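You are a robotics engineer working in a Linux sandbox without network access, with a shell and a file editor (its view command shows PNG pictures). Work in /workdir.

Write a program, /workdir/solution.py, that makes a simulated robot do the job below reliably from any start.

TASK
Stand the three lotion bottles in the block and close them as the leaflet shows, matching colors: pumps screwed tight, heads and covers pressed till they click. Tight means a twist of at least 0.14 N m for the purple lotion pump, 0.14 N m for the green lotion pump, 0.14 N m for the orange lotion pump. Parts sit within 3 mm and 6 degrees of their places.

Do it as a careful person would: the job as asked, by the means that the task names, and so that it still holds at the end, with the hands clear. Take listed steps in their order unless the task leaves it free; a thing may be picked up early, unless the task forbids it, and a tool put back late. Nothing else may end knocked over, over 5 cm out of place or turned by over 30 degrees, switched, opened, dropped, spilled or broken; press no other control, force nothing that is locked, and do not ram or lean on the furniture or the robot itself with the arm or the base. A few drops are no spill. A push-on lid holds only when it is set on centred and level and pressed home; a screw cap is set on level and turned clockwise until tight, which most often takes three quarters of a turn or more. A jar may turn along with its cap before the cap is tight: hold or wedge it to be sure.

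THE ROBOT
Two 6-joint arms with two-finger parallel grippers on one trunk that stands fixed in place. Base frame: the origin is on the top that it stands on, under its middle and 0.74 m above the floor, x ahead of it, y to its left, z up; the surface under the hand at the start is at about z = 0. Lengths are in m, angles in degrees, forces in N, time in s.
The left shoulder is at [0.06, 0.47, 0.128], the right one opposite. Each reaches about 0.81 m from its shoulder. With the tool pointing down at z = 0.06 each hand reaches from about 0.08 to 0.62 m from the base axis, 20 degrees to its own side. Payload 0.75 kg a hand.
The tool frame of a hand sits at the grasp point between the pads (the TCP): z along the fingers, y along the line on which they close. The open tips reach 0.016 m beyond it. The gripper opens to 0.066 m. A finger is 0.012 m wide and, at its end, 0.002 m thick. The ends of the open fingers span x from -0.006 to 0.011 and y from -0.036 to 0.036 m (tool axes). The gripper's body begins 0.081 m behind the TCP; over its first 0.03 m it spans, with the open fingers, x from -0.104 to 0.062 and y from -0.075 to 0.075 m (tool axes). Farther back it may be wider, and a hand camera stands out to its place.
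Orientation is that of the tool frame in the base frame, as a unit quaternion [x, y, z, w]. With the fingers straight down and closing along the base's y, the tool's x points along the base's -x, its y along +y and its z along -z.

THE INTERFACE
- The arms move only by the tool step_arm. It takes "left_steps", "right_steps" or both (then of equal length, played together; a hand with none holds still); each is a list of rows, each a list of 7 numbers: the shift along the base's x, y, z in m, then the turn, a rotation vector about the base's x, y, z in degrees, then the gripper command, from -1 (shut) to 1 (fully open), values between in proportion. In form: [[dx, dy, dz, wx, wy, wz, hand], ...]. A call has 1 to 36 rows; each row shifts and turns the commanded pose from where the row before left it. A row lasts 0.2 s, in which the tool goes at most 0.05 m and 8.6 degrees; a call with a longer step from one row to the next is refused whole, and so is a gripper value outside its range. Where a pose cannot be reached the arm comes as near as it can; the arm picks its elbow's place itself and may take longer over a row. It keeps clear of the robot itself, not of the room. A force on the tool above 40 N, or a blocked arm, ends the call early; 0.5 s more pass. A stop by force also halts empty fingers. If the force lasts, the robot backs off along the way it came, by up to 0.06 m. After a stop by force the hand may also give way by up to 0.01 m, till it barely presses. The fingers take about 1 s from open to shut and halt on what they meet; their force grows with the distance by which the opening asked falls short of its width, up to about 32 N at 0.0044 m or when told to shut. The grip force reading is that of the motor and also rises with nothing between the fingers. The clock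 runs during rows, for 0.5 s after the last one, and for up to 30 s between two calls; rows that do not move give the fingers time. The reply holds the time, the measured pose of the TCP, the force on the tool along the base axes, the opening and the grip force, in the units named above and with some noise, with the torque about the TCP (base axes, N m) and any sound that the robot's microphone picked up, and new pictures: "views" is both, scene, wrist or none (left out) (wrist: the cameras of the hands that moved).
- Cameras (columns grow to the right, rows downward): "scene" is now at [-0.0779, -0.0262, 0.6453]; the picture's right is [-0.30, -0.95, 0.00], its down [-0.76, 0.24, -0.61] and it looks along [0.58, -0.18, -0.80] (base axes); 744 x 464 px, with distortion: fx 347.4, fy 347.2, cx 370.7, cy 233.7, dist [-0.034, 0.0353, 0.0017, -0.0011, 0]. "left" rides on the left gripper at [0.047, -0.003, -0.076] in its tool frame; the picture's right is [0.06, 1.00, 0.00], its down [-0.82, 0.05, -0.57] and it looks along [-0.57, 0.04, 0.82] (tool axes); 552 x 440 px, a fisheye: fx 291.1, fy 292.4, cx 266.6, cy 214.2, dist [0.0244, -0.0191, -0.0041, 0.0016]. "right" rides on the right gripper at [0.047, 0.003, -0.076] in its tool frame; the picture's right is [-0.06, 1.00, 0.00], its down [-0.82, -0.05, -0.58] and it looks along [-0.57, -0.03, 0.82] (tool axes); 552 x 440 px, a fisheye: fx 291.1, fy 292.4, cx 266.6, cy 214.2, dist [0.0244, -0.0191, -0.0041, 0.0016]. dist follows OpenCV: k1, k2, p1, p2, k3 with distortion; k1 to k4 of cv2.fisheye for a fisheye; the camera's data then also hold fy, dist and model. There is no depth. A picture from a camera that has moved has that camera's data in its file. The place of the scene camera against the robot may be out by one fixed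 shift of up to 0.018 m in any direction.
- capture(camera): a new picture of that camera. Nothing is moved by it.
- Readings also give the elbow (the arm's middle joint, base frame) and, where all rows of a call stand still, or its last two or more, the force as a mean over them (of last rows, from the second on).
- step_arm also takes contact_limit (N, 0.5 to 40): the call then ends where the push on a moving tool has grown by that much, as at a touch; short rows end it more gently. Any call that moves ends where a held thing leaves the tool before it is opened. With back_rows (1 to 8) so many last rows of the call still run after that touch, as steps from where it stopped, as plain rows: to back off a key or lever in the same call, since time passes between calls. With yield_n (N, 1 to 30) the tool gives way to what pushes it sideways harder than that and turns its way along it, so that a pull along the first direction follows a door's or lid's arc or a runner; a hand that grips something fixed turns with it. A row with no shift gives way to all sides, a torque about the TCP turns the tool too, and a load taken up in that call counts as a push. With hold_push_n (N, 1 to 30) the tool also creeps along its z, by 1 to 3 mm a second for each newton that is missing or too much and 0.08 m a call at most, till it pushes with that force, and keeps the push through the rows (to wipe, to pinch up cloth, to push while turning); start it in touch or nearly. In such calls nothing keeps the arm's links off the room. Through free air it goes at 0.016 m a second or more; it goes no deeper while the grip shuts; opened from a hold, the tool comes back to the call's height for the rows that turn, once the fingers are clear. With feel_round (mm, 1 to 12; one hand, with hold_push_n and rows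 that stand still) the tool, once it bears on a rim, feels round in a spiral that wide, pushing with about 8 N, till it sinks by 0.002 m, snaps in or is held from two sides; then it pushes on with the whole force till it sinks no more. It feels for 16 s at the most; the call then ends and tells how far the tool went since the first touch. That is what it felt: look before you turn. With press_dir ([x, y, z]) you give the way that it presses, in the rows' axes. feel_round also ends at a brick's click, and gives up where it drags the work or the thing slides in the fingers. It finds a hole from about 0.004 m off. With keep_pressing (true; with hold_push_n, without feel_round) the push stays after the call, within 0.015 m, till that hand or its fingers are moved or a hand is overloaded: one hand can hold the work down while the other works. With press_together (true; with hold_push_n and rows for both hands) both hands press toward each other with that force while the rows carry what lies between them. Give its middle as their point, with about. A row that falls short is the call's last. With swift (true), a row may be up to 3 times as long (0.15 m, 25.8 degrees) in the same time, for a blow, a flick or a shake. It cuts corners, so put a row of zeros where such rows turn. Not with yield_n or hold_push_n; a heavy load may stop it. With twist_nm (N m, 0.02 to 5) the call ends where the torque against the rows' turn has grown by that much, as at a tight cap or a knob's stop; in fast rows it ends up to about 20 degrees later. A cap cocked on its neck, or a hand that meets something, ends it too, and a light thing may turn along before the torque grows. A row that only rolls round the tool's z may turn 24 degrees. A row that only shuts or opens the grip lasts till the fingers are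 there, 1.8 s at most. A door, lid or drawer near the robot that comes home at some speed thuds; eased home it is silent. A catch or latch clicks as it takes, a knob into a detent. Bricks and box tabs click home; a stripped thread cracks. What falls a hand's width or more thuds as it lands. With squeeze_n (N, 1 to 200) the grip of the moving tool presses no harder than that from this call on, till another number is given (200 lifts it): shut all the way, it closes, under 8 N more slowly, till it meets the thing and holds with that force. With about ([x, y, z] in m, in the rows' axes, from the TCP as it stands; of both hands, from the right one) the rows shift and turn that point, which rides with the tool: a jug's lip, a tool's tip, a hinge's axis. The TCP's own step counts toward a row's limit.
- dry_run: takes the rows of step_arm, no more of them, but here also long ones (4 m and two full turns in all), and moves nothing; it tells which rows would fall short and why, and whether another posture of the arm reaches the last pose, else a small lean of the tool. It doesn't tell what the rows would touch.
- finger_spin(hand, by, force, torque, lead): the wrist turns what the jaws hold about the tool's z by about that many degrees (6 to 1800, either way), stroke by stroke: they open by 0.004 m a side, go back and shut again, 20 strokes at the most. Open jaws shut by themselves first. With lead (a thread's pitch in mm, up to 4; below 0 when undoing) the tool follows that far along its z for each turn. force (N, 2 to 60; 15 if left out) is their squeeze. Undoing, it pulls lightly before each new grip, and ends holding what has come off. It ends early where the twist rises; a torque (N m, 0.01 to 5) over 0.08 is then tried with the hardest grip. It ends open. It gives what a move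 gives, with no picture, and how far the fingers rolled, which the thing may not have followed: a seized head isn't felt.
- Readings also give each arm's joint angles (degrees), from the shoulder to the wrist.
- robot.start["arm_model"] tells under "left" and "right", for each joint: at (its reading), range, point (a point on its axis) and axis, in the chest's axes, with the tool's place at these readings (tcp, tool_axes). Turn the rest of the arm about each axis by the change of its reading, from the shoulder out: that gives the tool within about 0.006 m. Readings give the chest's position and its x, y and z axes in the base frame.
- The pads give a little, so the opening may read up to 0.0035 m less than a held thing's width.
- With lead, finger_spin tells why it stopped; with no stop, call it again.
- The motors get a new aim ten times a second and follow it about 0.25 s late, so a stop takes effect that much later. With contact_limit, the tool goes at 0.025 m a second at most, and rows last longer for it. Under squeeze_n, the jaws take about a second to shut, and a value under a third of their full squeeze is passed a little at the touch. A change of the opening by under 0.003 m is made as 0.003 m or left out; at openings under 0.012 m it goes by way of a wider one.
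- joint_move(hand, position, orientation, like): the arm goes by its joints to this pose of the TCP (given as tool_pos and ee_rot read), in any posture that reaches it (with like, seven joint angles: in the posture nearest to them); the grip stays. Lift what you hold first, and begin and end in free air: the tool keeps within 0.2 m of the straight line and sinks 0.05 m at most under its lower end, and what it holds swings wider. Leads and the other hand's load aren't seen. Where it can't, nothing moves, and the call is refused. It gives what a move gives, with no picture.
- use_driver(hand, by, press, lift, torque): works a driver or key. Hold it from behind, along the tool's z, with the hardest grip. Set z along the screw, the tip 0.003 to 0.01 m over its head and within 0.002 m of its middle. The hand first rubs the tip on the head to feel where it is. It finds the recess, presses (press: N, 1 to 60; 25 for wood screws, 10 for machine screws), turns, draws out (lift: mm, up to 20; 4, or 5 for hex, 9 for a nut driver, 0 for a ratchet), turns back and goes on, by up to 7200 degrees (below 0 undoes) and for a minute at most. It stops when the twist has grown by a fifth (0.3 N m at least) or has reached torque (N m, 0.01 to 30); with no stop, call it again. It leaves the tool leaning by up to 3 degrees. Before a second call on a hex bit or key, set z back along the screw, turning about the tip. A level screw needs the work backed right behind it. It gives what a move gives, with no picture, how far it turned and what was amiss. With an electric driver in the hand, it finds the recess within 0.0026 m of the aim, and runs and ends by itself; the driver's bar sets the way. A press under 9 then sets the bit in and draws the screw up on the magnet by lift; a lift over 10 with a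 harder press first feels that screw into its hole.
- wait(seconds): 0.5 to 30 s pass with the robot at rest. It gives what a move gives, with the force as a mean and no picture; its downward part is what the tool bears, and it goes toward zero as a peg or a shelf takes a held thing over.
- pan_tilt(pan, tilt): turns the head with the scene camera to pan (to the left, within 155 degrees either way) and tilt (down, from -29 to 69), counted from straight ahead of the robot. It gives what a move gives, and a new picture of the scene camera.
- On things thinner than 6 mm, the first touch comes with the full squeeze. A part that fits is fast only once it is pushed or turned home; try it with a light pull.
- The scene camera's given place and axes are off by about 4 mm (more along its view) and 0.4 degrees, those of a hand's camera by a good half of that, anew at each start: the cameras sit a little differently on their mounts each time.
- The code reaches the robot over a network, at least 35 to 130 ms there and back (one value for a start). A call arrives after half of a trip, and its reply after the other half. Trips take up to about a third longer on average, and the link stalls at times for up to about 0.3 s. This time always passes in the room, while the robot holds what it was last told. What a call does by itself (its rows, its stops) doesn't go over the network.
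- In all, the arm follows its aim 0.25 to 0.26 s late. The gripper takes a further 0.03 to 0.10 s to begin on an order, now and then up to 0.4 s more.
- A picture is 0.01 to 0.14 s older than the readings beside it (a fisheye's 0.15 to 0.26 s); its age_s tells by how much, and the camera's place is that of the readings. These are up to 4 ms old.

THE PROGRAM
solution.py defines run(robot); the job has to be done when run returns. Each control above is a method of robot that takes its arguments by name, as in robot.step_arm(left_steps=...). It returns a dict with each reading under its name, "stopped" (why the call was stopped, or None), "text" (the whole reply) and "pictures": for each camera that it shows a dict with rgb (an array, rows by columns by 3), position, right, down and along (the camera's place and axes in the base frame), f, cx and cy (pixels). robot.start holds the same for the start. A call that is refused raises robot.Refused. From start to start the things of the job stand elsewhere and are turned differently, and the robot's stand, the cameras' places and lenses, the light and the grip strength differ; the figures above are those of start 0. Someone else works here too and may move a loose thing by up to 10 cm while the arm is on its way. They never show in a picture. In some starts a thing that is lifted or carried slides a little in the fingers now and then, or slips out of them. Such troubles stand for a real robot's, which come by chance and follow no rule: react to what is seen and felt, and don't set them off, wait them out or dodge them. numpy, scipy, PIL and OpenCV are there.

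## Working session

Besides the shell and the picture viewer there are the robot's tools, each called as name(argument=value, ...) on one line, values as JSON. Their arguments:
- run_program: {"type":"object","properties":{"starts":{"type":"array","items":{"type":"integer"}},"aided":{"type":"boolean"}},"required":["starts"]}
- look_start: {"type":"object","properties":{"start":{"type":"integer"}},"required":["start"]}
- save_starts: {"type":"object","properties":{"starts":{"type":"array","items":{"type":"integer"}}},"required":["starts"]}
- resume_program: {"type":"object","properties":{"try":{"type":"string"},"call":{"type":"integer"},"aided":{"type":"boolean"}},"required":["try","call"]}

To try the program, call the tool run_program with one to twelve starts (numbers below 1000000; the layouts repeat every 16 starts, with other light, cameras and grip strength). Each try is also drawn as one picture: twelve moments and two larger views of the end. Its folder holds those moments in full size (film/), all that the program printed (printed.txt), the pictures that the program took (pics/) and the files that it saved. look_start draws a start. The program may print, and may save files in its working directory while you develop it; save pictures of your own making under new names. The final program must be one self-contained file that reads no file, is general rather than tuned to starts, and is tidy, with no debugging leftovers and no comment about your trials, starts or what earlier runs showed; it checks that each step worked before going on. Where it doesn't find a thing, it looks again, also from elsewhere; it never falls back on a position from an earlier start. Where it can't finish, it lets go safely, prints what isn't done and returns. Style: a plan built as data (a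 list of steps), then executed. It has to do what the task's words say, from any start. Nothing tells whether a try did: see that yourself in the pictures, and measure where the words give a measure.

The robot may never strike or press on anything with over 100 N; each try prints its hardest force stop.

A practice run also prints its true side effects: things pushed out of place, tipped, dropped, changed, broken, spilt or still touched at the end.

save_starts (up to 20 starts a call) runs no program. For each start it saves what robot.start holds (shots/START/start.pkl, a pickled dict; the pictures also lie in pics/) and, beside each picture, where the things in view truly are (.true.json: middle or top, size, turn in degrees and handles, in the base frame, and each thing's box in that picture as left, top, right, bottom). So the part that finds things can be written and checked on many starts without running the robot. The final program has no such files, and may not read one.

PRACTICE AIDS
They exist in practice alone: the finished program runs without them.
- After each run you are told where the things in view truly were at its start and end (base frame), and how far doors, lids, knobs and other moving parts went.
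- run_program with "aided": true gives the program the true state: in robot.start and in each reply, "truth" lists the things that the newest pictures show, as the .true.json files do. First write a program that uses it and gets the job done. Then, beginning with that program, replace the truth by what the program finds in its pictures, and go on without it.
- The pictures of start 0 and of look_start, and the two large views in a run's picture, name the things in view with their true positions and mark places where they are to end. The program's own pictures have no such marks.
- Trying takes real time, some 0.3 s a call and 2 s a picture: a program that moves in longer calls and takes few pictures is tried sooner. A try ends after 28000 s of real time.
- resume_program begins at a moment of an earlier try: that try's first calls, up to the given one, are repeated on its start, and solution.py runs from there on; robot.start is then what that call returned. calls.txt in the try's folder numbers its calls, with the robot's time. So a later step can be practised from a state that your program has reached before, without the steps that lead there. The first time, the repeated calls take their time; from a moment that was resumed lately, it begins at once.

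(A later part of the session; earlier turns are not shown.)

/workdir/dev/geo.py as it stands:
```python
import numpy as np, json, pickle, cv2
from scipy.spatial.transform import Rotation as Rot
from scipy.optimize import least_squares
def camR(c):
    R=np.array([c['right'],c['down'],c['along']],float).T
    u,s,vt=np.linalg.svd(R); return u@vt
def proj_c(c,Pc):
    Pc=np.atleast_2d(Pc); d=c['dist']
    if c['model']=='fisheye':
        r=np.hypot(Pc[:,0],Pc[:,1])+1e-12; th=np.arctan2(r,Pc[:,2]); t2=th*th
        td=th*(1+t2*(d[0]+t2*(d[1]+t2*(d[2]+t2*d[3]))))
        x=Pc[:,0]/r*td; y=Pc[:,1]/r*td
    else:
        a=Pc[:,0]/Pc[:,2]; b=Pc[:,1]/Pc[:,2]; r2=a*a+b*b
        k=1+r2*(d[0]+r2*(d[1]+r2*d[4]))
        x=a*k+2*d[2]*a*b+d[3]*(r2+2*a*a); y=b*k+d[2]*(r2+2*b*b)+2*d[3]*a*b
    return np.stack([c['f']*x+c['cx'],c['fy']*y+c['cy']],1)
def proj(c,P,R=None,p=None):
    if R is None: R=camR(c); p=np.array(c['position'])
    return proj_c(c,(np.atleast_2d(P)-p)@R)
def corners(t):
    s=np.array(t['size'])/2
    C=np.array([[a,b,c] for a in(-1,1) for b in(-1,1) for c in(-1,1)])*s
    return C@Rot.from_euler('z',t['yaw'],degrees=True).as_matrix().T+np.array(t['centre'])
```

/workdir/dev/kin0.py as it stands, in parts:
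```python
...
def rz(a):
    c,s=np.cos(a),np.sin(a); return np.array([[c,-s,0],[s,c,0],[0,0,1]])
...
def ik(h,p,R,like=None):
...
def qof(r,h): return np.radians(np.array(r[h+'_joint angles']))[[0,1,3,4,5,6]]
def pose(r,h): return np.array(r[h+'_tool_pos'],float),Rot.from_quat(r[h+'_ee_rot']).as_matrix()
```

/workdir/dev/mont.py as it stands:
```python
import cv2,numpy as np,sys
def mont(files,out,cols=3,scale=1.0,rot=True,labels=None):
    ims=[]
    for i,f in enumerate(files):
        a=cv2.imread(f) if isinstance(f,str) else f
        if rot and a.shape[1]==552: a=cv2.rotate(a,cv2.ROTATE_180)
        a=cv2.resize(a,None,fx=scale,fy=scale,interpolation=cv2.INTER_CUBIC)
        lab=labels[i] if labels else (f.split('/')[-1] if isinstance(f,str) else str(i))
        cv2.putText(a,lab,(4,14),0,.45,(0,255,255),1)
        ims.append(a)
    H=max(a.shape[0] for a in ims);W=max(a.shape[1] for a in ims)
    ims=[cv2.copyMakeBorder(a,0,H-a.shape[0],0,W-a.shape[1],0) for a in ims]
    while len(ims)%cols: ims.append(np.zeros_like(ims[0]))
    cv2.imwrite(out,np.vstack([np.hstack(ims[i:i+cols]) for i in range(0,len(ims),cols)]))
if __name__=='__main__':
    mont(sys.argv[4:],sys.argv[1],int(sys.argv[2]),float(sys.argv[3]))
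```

View /workdir/tmp/a.png

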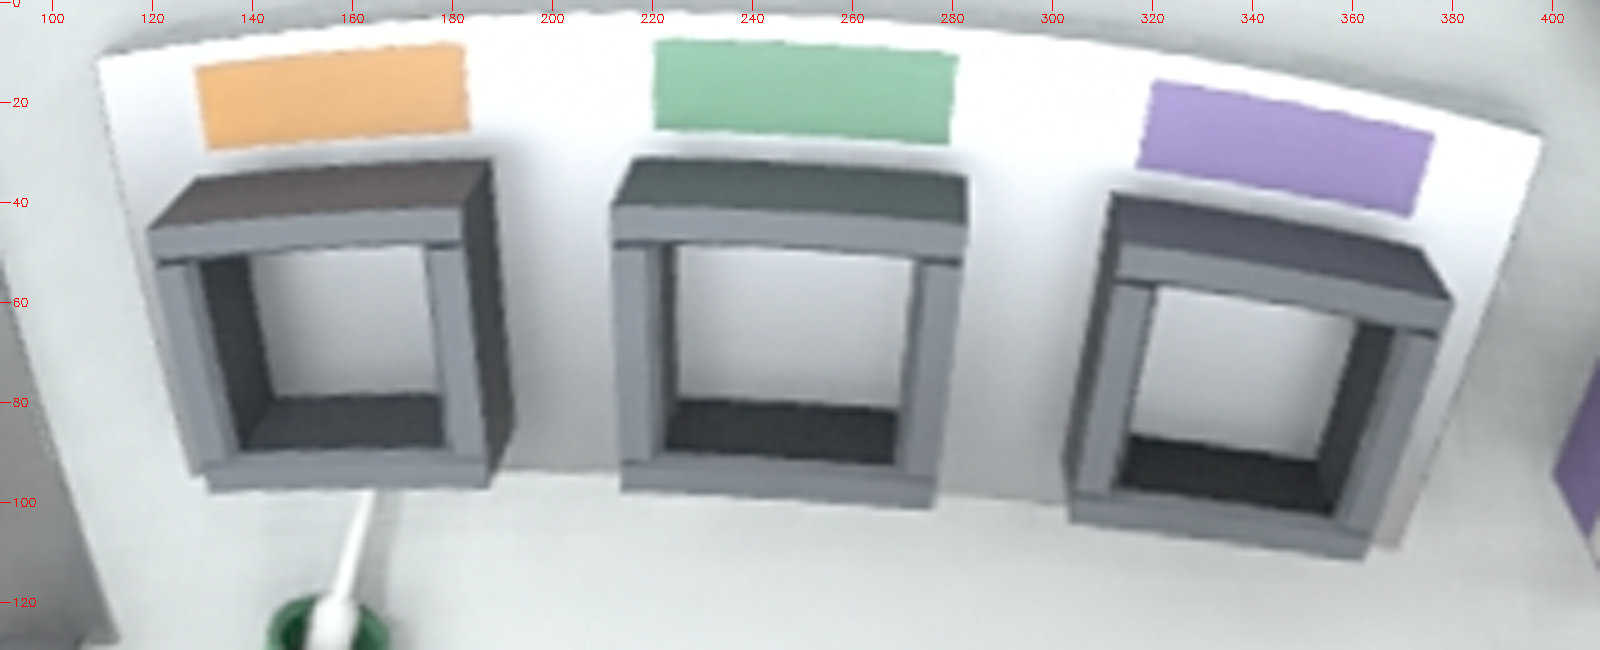

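```bash
cd /workdir/dev
cat > vis0.py <<'EOF'
import numpy as np, cv2
from scipy.spatial.transform import Rotation as Rot
from scipy import ndimage
from kin0 import *
from geo import camR, proj_c
def expm(w): return cv2.Rodrigues(np.asarray(w,float))[0]
def logm(R): return Rot.from_matrix(R).as_rotvec()
def sample(img,uv):
    sh=uv.shape[:-1]; m=uv.reshape(-1,2).astype(np.float32); n=len(m)
    w=1000; pad=(-n)%w; m=np.vstack([m,np.zeros((pad,2),np.float32)]).reshape(-1,w,2)
    o=cv2.remap(img,m,None,cv2.INTER_LINEAR,borderMode=cv2.BORDER_REPLICATE)
    return o.reshape((-1,)+img.shape[2:])[:n].reshape(sh+img.shape[2:])
def hits_box(o,P,c,R,h):
    a=(o-c)@R; d=(P-o)@R; d=np.where(abs(d)<1e-9,1e-9,d)
    t1=(-h-a)/d; t2=(h-a)/d
    lo=np.minimum(t1,t2).max(1); hi=np.maximum(t1,t2).min(1)
    return (lo<hi)&(hi>0)&(lo<1)
def seg(a,b,step,out,kind,trim=.002):
    a=np.array(a,float);b=np.array(b,float);L=np.linalg.norm(b-a);t=(b-a)/L
    n=max(1,int(round((L-2*trim)/step)))
    s=trim+(np.arange(n)+.5)/n*(L-2*trim)
    return np.c_[a+s[:,None]*t,np.tile(t,(n,1)),np.tile(out,(n,1)),np.full(n,kind)]
def rect(cx,cy,hx,hy,z,step,kind,trim=.002):
    return np.vstack([seg([cx+a*hx,cy-hy,z],[cx+a*hx,cy+hy,z],step,[a,0,0],kind,trim) for a in(-1,1)]+[seg([cx-hx,cy+a*hy,z],[cx+hx,cy+a*hy,z],step,[0,a,0],kind,trim) for a in(-1,1)])
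G0=np.array([21.2,85.5,29.9,22.,8.3,26.,-45.,-27.4,44.,330,160,10.,115,24,76.,9.])
def model(g):
    zt,s,o,i,cx,pw,x1,x2,top,bl,bw,bz,rl,rw,rz_,_=g/1000
    E=[]
    for n in(-1,0,1):
        E+=[rect(cx,n*s,o,o,top,.005,0),rect(cx,n*s,o,o,zt,.005,1),rect(cx,n*s,i,i,zt,.005,2),rect((x1+x2)/2,n*s,(x2-x1)/2,pw,zt,.005,3)]
    E.append(rect(0,0,.05,.132,zt,.008,4))
    return {'block':np.vstack(E),'board':rect(0,0,bw,bl,bz,.012,5,.008),'rack':rect(0,0,rl,rw,rz_,.008,6)}
def place(E,x):
    R=rz(x[2]); E=E.copy(); E[:,:3]=E[:,:3]@R.T+[x[0],x[1],0]; E[:,3:6]=E[:,3:6]@R.T; E[:,6:9]=E[:,6:9]@R.T; return E
def solids(g,pl):
    zt,s,o,i,cx,pw,x1,x2,top,*_=g/1000
    x=pl['block'];R=rz(x[2]);c=np.array([x[0],x[1],0]);S=[];w=(o-i)/2;m=(o+i)/2;e=.0004
    for n in(-1,0,1):
        for a in(-1,1):
            S.append((c+R@[cx+a*m,n*s,(zt+top)/2],R,np.array([w,o,(top-zt)/2])-e))
            S.append((c+R@[cx,n*s+a*m,(zt+top)/2],R,np.array([o,w,(top-zt)/2])-e))
    S.append((c+[0,0,.015],R,np.array([.0495,.1315,.005])))
    x=pl['rack'];S.append((np.array([x[0],x[1],.043]),rz(x[2]),np.array([.114,.023,.0325])))
    return S
def finger_mask(rgb):
    g=cv2.GaussianBlur(rgb.max(2),(0,0),1.5)
    m=(g<62).astype(np.uint8)
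    m=cv2.morphologyEx(m,cv2.MORPH_OPEN,np.ones((9,9),np.uint8))
    n,l=cv2.connectedComponents(m)
    ids=[i for i in np.unique(np.r_[l[-1],l[:,0],l[:,-1]]) if i]
    return cv2.dilate(np.isin(l,ids).astype(np.uint8),np.ones((13,13),np.uint8))>0
class View:
    def __init__(s,c,mask=None):
        s.c=c; s.rgb=c['rgb']; s.R0=camR(c); s.p0=np.array(c['position'],float); s.R=s.R0.copy(); s.p=s.p0.copy()
        s.img=cv2.GaussianBlur(s.rgb.astype(np.float32),(0,0),.7)
        s.H,s.W=s.rgb.shape[:2]
        s.bad=np.zeros((s.H,s.W),bool) if mask is None else mask.copy()
        s.bad[:4]=s.bad[-4:]=True; s.bad[:,:4]=s.bad[:,-4:]=True
    def proj(s,P,R=None,p=None):
        if R is None: R,p=s.R,s.p
        return proj_c(s.c,(P-p)@R)
    def ok(s,uv):
        u=np.clip(np.round(uv[...,0]).astype(int),0,s.W-1); v=np.clip(np.round(uv[...,1]).astype(int),0,s.H-1)
        return ~s.bad[v,u]
    def visible(s,E,S):
        m=np.ones(len(E),bool)
        for c,R,h in S: m&=~hits_box(s.p,E[:,:3],c,R,h)
        d=E[:,:3]-s.p; front=(d*E[:,6:9]).sum(1)<0
        m&=~((E[:,9]==0)&front)
        m&=(d@s.R[:,2])/np.linalg.norm(d,axis=1)>.3
        return m
    def normals(s,E):
        uv=s.proj(E[:,:3]); t=s.proj(E[:,:3]+E[:,3:6]*5e-4)-uv; t/=np.linalg.norm(t,axis=1)[:,None]+1e-12
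        n=np.c_[-t[:,1],t[:,0]]
        o=s.proj(E[:,:3]+E[:,6:9]*5e-4)-uv
        n*=np.where((o*n).sum(1)<0,-1,1)[:,None]
        return uv,t,n
POL=np.array([1,1,-1,1,0,-1,0])
def match(v,E,rad):
    uv,t,n=v.normals(E); k=np.arange(-rad-1,rad+1.01,.5)
    pts=uv[:,None]+k[None,:,None]*n[:,None]
    pr=sum(sample(v.img,pts+a*t[:,None]) for a in(-1.2,0,1.2))/3
    g=pr[:,2:]-pr[:,:-2]; k=k[1:-1]
    pol=POL[E[:,9].astype(int)]
    gm=np.sqrt((g*g).mean(2)); sg_=g.mean(2)*pol[:,None]
    gm=np.where(sg_<0,gm*.1,gm)*v.ok(pts[:,1:-1])
    pk=np.zeros_like(gm,bool); pk[:,1:-1]=(gm[:,1:-1]>=gm[:,:-2])&(gm[:,1:-1]>gm[:,2:])&(gm[:,:-2]>0)&(gm[:,2:]>0)
    sc=pk*np.minimum(gm,25)*np.exp(-.5*(k/(rad*.8))**2)
    j=np.clip(sc.argmax(1),1,len(k)-2); i=np.arange(len(E))
    a,b,c=gm[i,j-1],gm[i,j],gm[i,j+1]
    d=k[j]+.5*np.clip(.5*(a-c)/(a-2*b+c-1e-9),-.5,.5)
    good=(sc[i,j]>0)&(b>4)&v.ok(uv)
    return uv+d[:,None]*n,n,good*np.minimum(b/15,1)
def jac(v,P,n,pivot):
    uv=v.proj(P); J=np.empty((len(P),3))
    for a in range(3): J[:,a]=((v.proj(P+np.eye(3)[a]*1e-5)-uv)*n).sum(1)/1e-5
    return uv,J,-np.c_[np.cross(P-pivot,J),J]
def apply(v,x,pivot):
    D=expm(x[:3]); v.R=D@v.R0; v.p=pivot+x[3:]+D@(v.p0-pivot)
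def refine(v,E,S,x,pivot,P0,x0,rads=(8,5,3,2,2)):
    for rad in rads:
        apply(v,x,pivot); F=E[v.visible(E,S)]; F=F[v.ok(v.proj(F[:,:3]))]
        if len(F)<10: return x,np.linalg.inv(P0),0,1,None
        m,n,w0=match(v,F,rad)
        for it in range(3):
            apply(v,x,pivot); uv,_,J=jac(v,F[:,:3],n,pivot+x[3:]); r=((m-uv)*n).sum(1)
            w=w0/(1+(r/(rad*.3))**2)**2/ (rad*.5)**2
            H=J.T@(J*w[:,None])+P0
            dx=np.linalg.solve(H,J.T@(w*r)-P0@(x-x0))
            x=np.r_[logm(expm(dx[:3])@expm(x[:3])),x[3:]+dx[3:]]
    apply(v,x,pivot)
    return x,np.linalg.inv(H),float((w0*(abs(r)<1)).sum()),len(F),(F,m,n,w0,r)
def coarse(v,E,S,pivot,x,span=9,step=1.5):
    apply(v,x,pivot); F=E[v.visible(E,S)]; F=F[POL[F[:,9].astype(int)]!=0][::2]
    uv,t,n=v.normals(F); n=n*POL[F[:,9].astype(int)][:,None]
    g=v.img.mean(2); gx=cv2.Sobel(g,-1,1,0)/8; gy=cv2.Sobel(g,-1,0,1)/8
    mag=np.hypot(gx,gy); ang=np.arctan2(gy,gx); maps=[]
    for k in range(8):
        e=np.minimum(mag/10,1)*np.maximum(np.cos(ang-k*np.pi/4),0)**6*~v.bad
        e=cv2.GaussianBlur(cv2.dilate(e.astype(np.float32),np.ones((5,5),np.uint8)),(0,0),2.5)
        e=(e-cv2.blur(e,(41,41))*.7)*~v.bad; maps.append(e)
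    maps=np.array(maps); b=np.round(np.arctan2(n[:,1],n[:,0])/(np.pi/4)).astype(int)%8
    a=np.radians(np.arange(-span,span+.01,step)); W=np.array(np.meshgrid(a,a,a)).reshape(3,-1).T
    W=W[np.linalg.norm(W,axis=1)<np.radians(span*1.15)]
    Ds=Rot.from_rotvec(W).as_matrix(); c=pivot+x[3:]
    Pc=np.einsum('nk,hkj->hnj',F[:,:3]-c,Ds@v.R)-(v.p-c)@v.R
    uv=np.round(proj_c(v.c,Pc.reshape(-1,3))).astype(int).reshape(len(W),-1,2)
    sc=maps[b[None],np.clip(uv[...,1],0,v.H-1),np.clip(uv[...,0],0,v.W-1)].sum(1)
    out=[]
    for k in range(4):
        i=sc.argmax(); out.append(np.r_[logm(Ds[i]@expm(x[:3])),x[3:]]); sc[np.linalg.norm(W-W[i],axis=1)<np.radians(step*1.8)]=-1e9
    return out
EOF
cat > t6.py <<'EOF'
import sys,pickle,time
from vis0 import *
from mont import mont
np.set_printoptions(precision=1,suppress=True,linewidth=200)
def truthworld(truth,T=None):
    T=T or {}
    for t in truth: T[t['name']]=t
    pl={k:np.array([*T[n]['centre'][:2],np.radians(T[n]['yaw']+90)]) for k,n in(('block','capping block'),('board','white prep board'),('rack','pump rack'))}
    S=[(np.array(t['centre']),rz(np.radians(t['yaw'])),np.array(t['size'])/2+.002) for n,t in T.items() if 'size' in t and t['tilt']==0 and ('bottle' in n or 'pump c' in n or 'head' in n or 'lotion pump' in n)]
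    return pl,S
if __name__=='__main__':
  ALL={}
  for run in sys.argv[1:]:
    L=pickle.load(open(f'../runs/{run}/log.pkl','rb'))
    pl,S=truthworld(L[0][2]['truth']); M=model(G0); E=np.vstack([place(M[k],pl[k]) for k in M]); S+=solids(G0,pl)
    ims=[];D=[]
    for i,(n,kw,r,cmd) in enumerate(L):
        for h,c in r.get('pictures',{}).items():
            if h=='scene': continue
            t0=time.time()
            v=View(c,finger_mask(c['rgb'])); pivot=pose(r,h)[0]
            P0=np.diag(1/np.r_[[.1]*3,[.01]*3]**2)
            res=[refine(v,E,S,x,pivot,P0,np.zeros(6),(10,7,5,3,2,2)) for x in coarse(v,E,S,pivot,np.zeros(6))]
            x,C,sc,N,info=max(res,key=lambda a:a[2]); apply(v,x,pivot)
            q=qof(r,h); qc=ik(h,*cmd[h],like=q) if cmd else q
            D.append(dict(i=i,h=h,q=q,qc=qc,x=x,C=C,sc=sc,N=N,pivot=pivot,R0=v.R0,p0=v.p0,info=info,c={k:c[k] for k in c if k!='rgb'}))
            if run==sys.argv[1]: print(i,h,np.degrees(q),np.degrees(x[:3]),x[3:]*1000,'sd',np.degrees(np.sqrt(np.diag(C)[:3])).max().round(2),(np.sqrt(np.diag(C)[3:])*1000).max().round(1),int(sc),N,'%.1fs'%(time.time()-t0))
            im=c['rgb'][...,::-1].copy()
            if info:
                for u,rr,w in zip(v.proj(info[0][:,:3]),info[4],info[3]): cv2.circle(im,(int(u[0]+.5),int(u[1]+.5)),1,(0,255,0) if abs(rr)<1 and w>0 else (0,0,255),-1)
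            ims.append(im)
    mont(ims[2:50:5][:9],f'../tmp/{run}.png',3,1.); pickle.dump((D,pl),open(f'../tmp/{run}.pkl','wb'))
EOF
python3 t6.py 004_start2 004_start0 004_start13
```

```text
0 right [ 49.5   3.   75.2   0.  102.3  49.4] [-1.3 -0.5 -4.6] [ 1.1 -9.1 -2.5] sd 0.33 1.7 254 337 0.2s
0 left [ 62.9  34.4  39.5   0.  107.   62.7] [-2.  -0.8 -0.4] [-5.3 -6.   4.8] sd 0.15 0.5 317 342 0.2s
4 left [ 59.6  44.2  17.5   1.3 119.6 -53.6] [-1.9 -0.6 -0.5] [-2.8 -4.7  6. ] sd 0.13 0.5 275 295 0.2s
5 left [ 55.3  -1.6  99.7 -11.2  66.3  58.7] [-1.8 -1.  -0.6] [-6.4 -3.9  5.6] sd 0.17 0.5 337 379 0.2s
6 left [ 58.8 -30.1 124.   -4.7  68.7 -93.8] [-1.9 -0.4 -0.3] [-4.2 -2.3  6.5] sd 0.22 0.8 279 363 0.2s
7 left [  34.1  -13.1  110.5    2.7   65.1 -100. ] [-1.6 -1.4 -0. ] [-1.4  0.4  7.5] sd 0.14 0.5 313 391 0.2s
8 left [75.7  3.5 92.7 -4.2 63.8 86.9] [-1.7 -0.3 -0.3] [-7.  -4.6  6.6] sd 0.14 0.7 250 305 0.2s
9 left [ 69.2  -8.1 105.2  -9.7  66.1 161.5] [-1.7 -0.3 -0.4] [-6.3 -5.1  6.5] sd 0.15 0.5 286 296 0.2s
10 left [ 54.6  36.5  40.6  -1.4 103.8 163.5] [-1.8 -0.7 -0.4] [-0.9 -5.7  6. ] sd 0.12 0.4 340 420 0.2s
11 left [ 63.5   5.   89.7  -1.3  86.6 131.4] [-1.8 -0.5 -0.2] [-4.8 -6.4  4.8] sd 0.12 0.5 269 280 0.2s
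12 left [57.5 22.3 69.   0.4 88.5 43.3] [-2.  -0.9 -0.1] [-5.  -4.6  5.2] sd 0.13 0.4 341 363 0.2s
13 left [ 15.8  -8.1 110.5  38.5  52.5 156. ] [-0.4 -1.5  1.2] [1.9 4.7 7.8] sd 0.14 0.6 279 322 0.2s
14 left [ 52.4 -30.2 128.8 -12.8  54.  -64.8] [-3.3  0.5  2.2] [-4.4 -2.3  6.2] sd 0.17 0.6 283 371 0.2s
15 left [  69.8  -38.6  136.4  -38.    54.6 -145.7] [-1.4 -0.  -1.2] [-9.7 -3.1  4.8] sd 0.16 0.6 309 355 0.2s
16 left [72.6 11.5 76.8  0.4 91.3 33.5] [-2.1 -0.2 -0.2] [-6.  -5.1  4.9] sd 0.14 0.8 288 323 0.2s
17 left [  52.3   42.4   27.2   -1.   112.6 -150.5] [-1.6 -0.4 -0.6] [ 0.9 -5.2  4.8] sd 0.12 0.4 346 368 0.2s
18 left [ 71.8  24.9  62.8  -7.8  76.5 153.4] [-0.9 -1.1 -3.4] [-4.  -5.4  6.3] sd 0.13 0.5 362 420 0.2s
19 left [ 72.3  24.7  63.3  -7.8  76.  162.2] [-1.7 -0.4 -0.5] [-5.7 -6.1  6.4] sd 0.13 0.4 342 408 0.2s
20 left [ 61.7  12.8  79.4 -13.2  75.3   7.7] [-2.  -0.6 -0.7] [-6.5 -3.5  5.5] sd 0.14 0.5 262 292 0.2s
21 left [ 55.9  33.7  52.9   0.9  95.4 -63.3] [-1.8 -0.8 -0.1] [-2.6 -3.9  5.4] sd 0.1 0.3 283 314 0.2s
22 left [  59.2   18.6   78.    -0.7   87.1 -134. ] [-2.  -0.3 -0.2] [-1.7 -4.2  4.7] sd 0.14 0.4 248 295 0.2s
23 left [  43.3   -5.2  105.7    2.    37.9 -154.4] [-1.3 -1.1  0. ] [-2.   0.2 10.6] sd 0.13 0.6 361 410 0.2s
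24 left [  57.8    9.4   87.1   -0.7   85.5 -143.8] [-1.9 -0.5 -0.2] [-1.8 -4.3  4.8] sd 0.18 0.5 204 225 0.2s
25 left [ 65.9  34.9  41.3   1.2 103.7  20.4] [-2.2 -0.6 -0.3] [-5.5 -5.1  4.5] sd 0.15 0.5 362 384 0.2s
26 left [ 75.5  14.5  72.5  -1.1  94.4 124.5] [-1.9 -0.1 -0.3] [-6.  -6.2  4.8] sd 0.16 0.7 261 296 0.2s
27 left [ 26.4  -8.6 113.2  29.5  40.1 -96.2] [-0.9 -1.6  1.1] [0.  5.4 8.2] sd 0.26 1.0 183 236 0.2s
129 right [ 69.1  38.1  39.9  -0.7 102.2  92.7] [-1.8 -0.5 -4.7] [ 5.8 -7.3 -1. ] sd 0.12 0.4 337 366 0.2s
130 right [ 79.1  -5.4 104.8 -14.4  68.   29.4] [-0.6  0.2 -4.5] [ 8.2 -4.1 -1. ] sd 0.13 0.6 207 371 0.2s
131 right [ 77.1  24.8  56.9 -10.2  82.6 -41.9] [-1.1  0.5 -4.6] [ 3.6 -3.  -1.5] sd 0.18 0.7 259 279 0.2s
132 right [ 64.2  40.9  30.4  -5.3  89.6 115.9] [-0.7  0.9 -4.5] [ 4.5 -8.1 -1.6] sd 0.13 0.5 312 321 0.2s
133 right [  59.    30.4   64.5   14.3   46.3 -163. ] [-1.4  3.3 -3.5] [ 0.3 -3.1 -5.9] sd 0.11 0.3 260 311 0.2s
134 right [  59.    30.4   64.6   14.4   46.1 -163.3] [-1.4  2.8 -3.1] [ 0.3 -3.  -5.9] sd 0.11 0.3 273 322 0.2s
135 right [57.8 15.2 88.4  5.1 33.5 93.7] [-0.2  2.6 -2.8] [ 4.  -4.6 -5.2] sd 0.2 0.6 212 258 0.2s
136 right [ 52.8 -12.  119.5   4.4  29.3 -13.3] [-0.2  3.2 -2.7] [ 3.9 -0.2 -2.8] sd 0.13 0.6 210 322 0.2s
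137 right [ 68.7  -6.4 101.8  -9.2  68.4 -60.9] [-0.7  0.5 -4.6] [ 2.6 -5.4 -2.6] sd 0.2 0.7 194 228 0.2s
138 right [69.7 31.8 49.   0.6 99.6  1.5] [-2.2 -0.2 -4.6] [ 4.9 -3.7 -0.8] sd 0.15 0.5 298 365 0.2s
139 right [ 66.5 -11.3 119.2 -24.3  34.  -51.3] [-0.1  2.  -3.6] [ 4.6 -2.  -2.2] sd 0.17 0.6 256 364 0.2s
140 right [  44.   -14.8  122.6   36.    40.2 -115.1] [-1.3  3.8 -1.8] [-0.8  1.3 -1.8] sd 0.18 0.7 204 353 0.2s
141 right [ 46.7   1.1 104.9  18.3  33.  -89.1] [-0.8  3.4 -1.9] [ 0.2  0.2 -3.1] sd 0.16 0.7 196 360 0.2s
142 right [ 30.8  -3.  110.7  33.3  38.1 -98.7] [-0.1  3.5 -2.2] [-2.1 -1.7 -0.3] sd 0.17 1.2 170 250 0.2s
143 right [ 43.  -28.  124.3   7.4  65.6 -39.9] [-1.5  2.4 -3.8] [ 4.1 -2.3  1.4] sd 0.17 0.8 214 348 0.2s
144 right [ 78.  -25.3 130.4 -31.4  36.9  46.6] [ 0.3  1.8 -3.6] [ 8.8 -1.7 -1.4] sd 0.12 0.8 224 383 0.2s
145 right [ 64.7  26.3  63.4   0.8  90.8 -23.1] [-2.3 -0.1 -4.4] [ 3.8 -3.5 -0.5] sd 0.13 0.4 290 377 0.2s
146 right [ 54.5  14.3  77.1  -2.4  71.  132.2] [-0.6  1.  -4.2] [ 3.9 -9.1 -2.3] sd 0.17 0.6 161 194 0.2s
147 right [ 61.7 -36.6 135.7 -30.3  47.2 -68.8] [ 0.7  1.5 -3.9] [ 5.5 -3.  -1.7] sd 0.16 0.8 177 304 0.2s
148 right [  49.2  -30.8  134.5   37.1   46.3 -122.3] [-2.8  3.6 -1.6] [  2.1 -12.6  12.7] sd 0.29 1.2 147 274 0.2s
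149 right [ 49.2  16.6  84.3  16.7  37.8 127.1] [-0.2  3.2 -2.6] [ 2.7 -4.4 -6.2] sd 0.21 0.7 234 322 0.2s
150 right [ 78.8 -13.4 116.  -34.9  44.  128.7] [ 0.8  1.2 -3.9] [ 9.1 -5.7 -1.8] sd 0.13 0.7 209 295 0.2s
151 right [ 47.8   1.3  92.   -0.4  68.  -71.2] [-1.2  1.6 -4.1] [ 2.4 -2.1 -1.5] sd 0.15 0.7 252 443 0.2s
```

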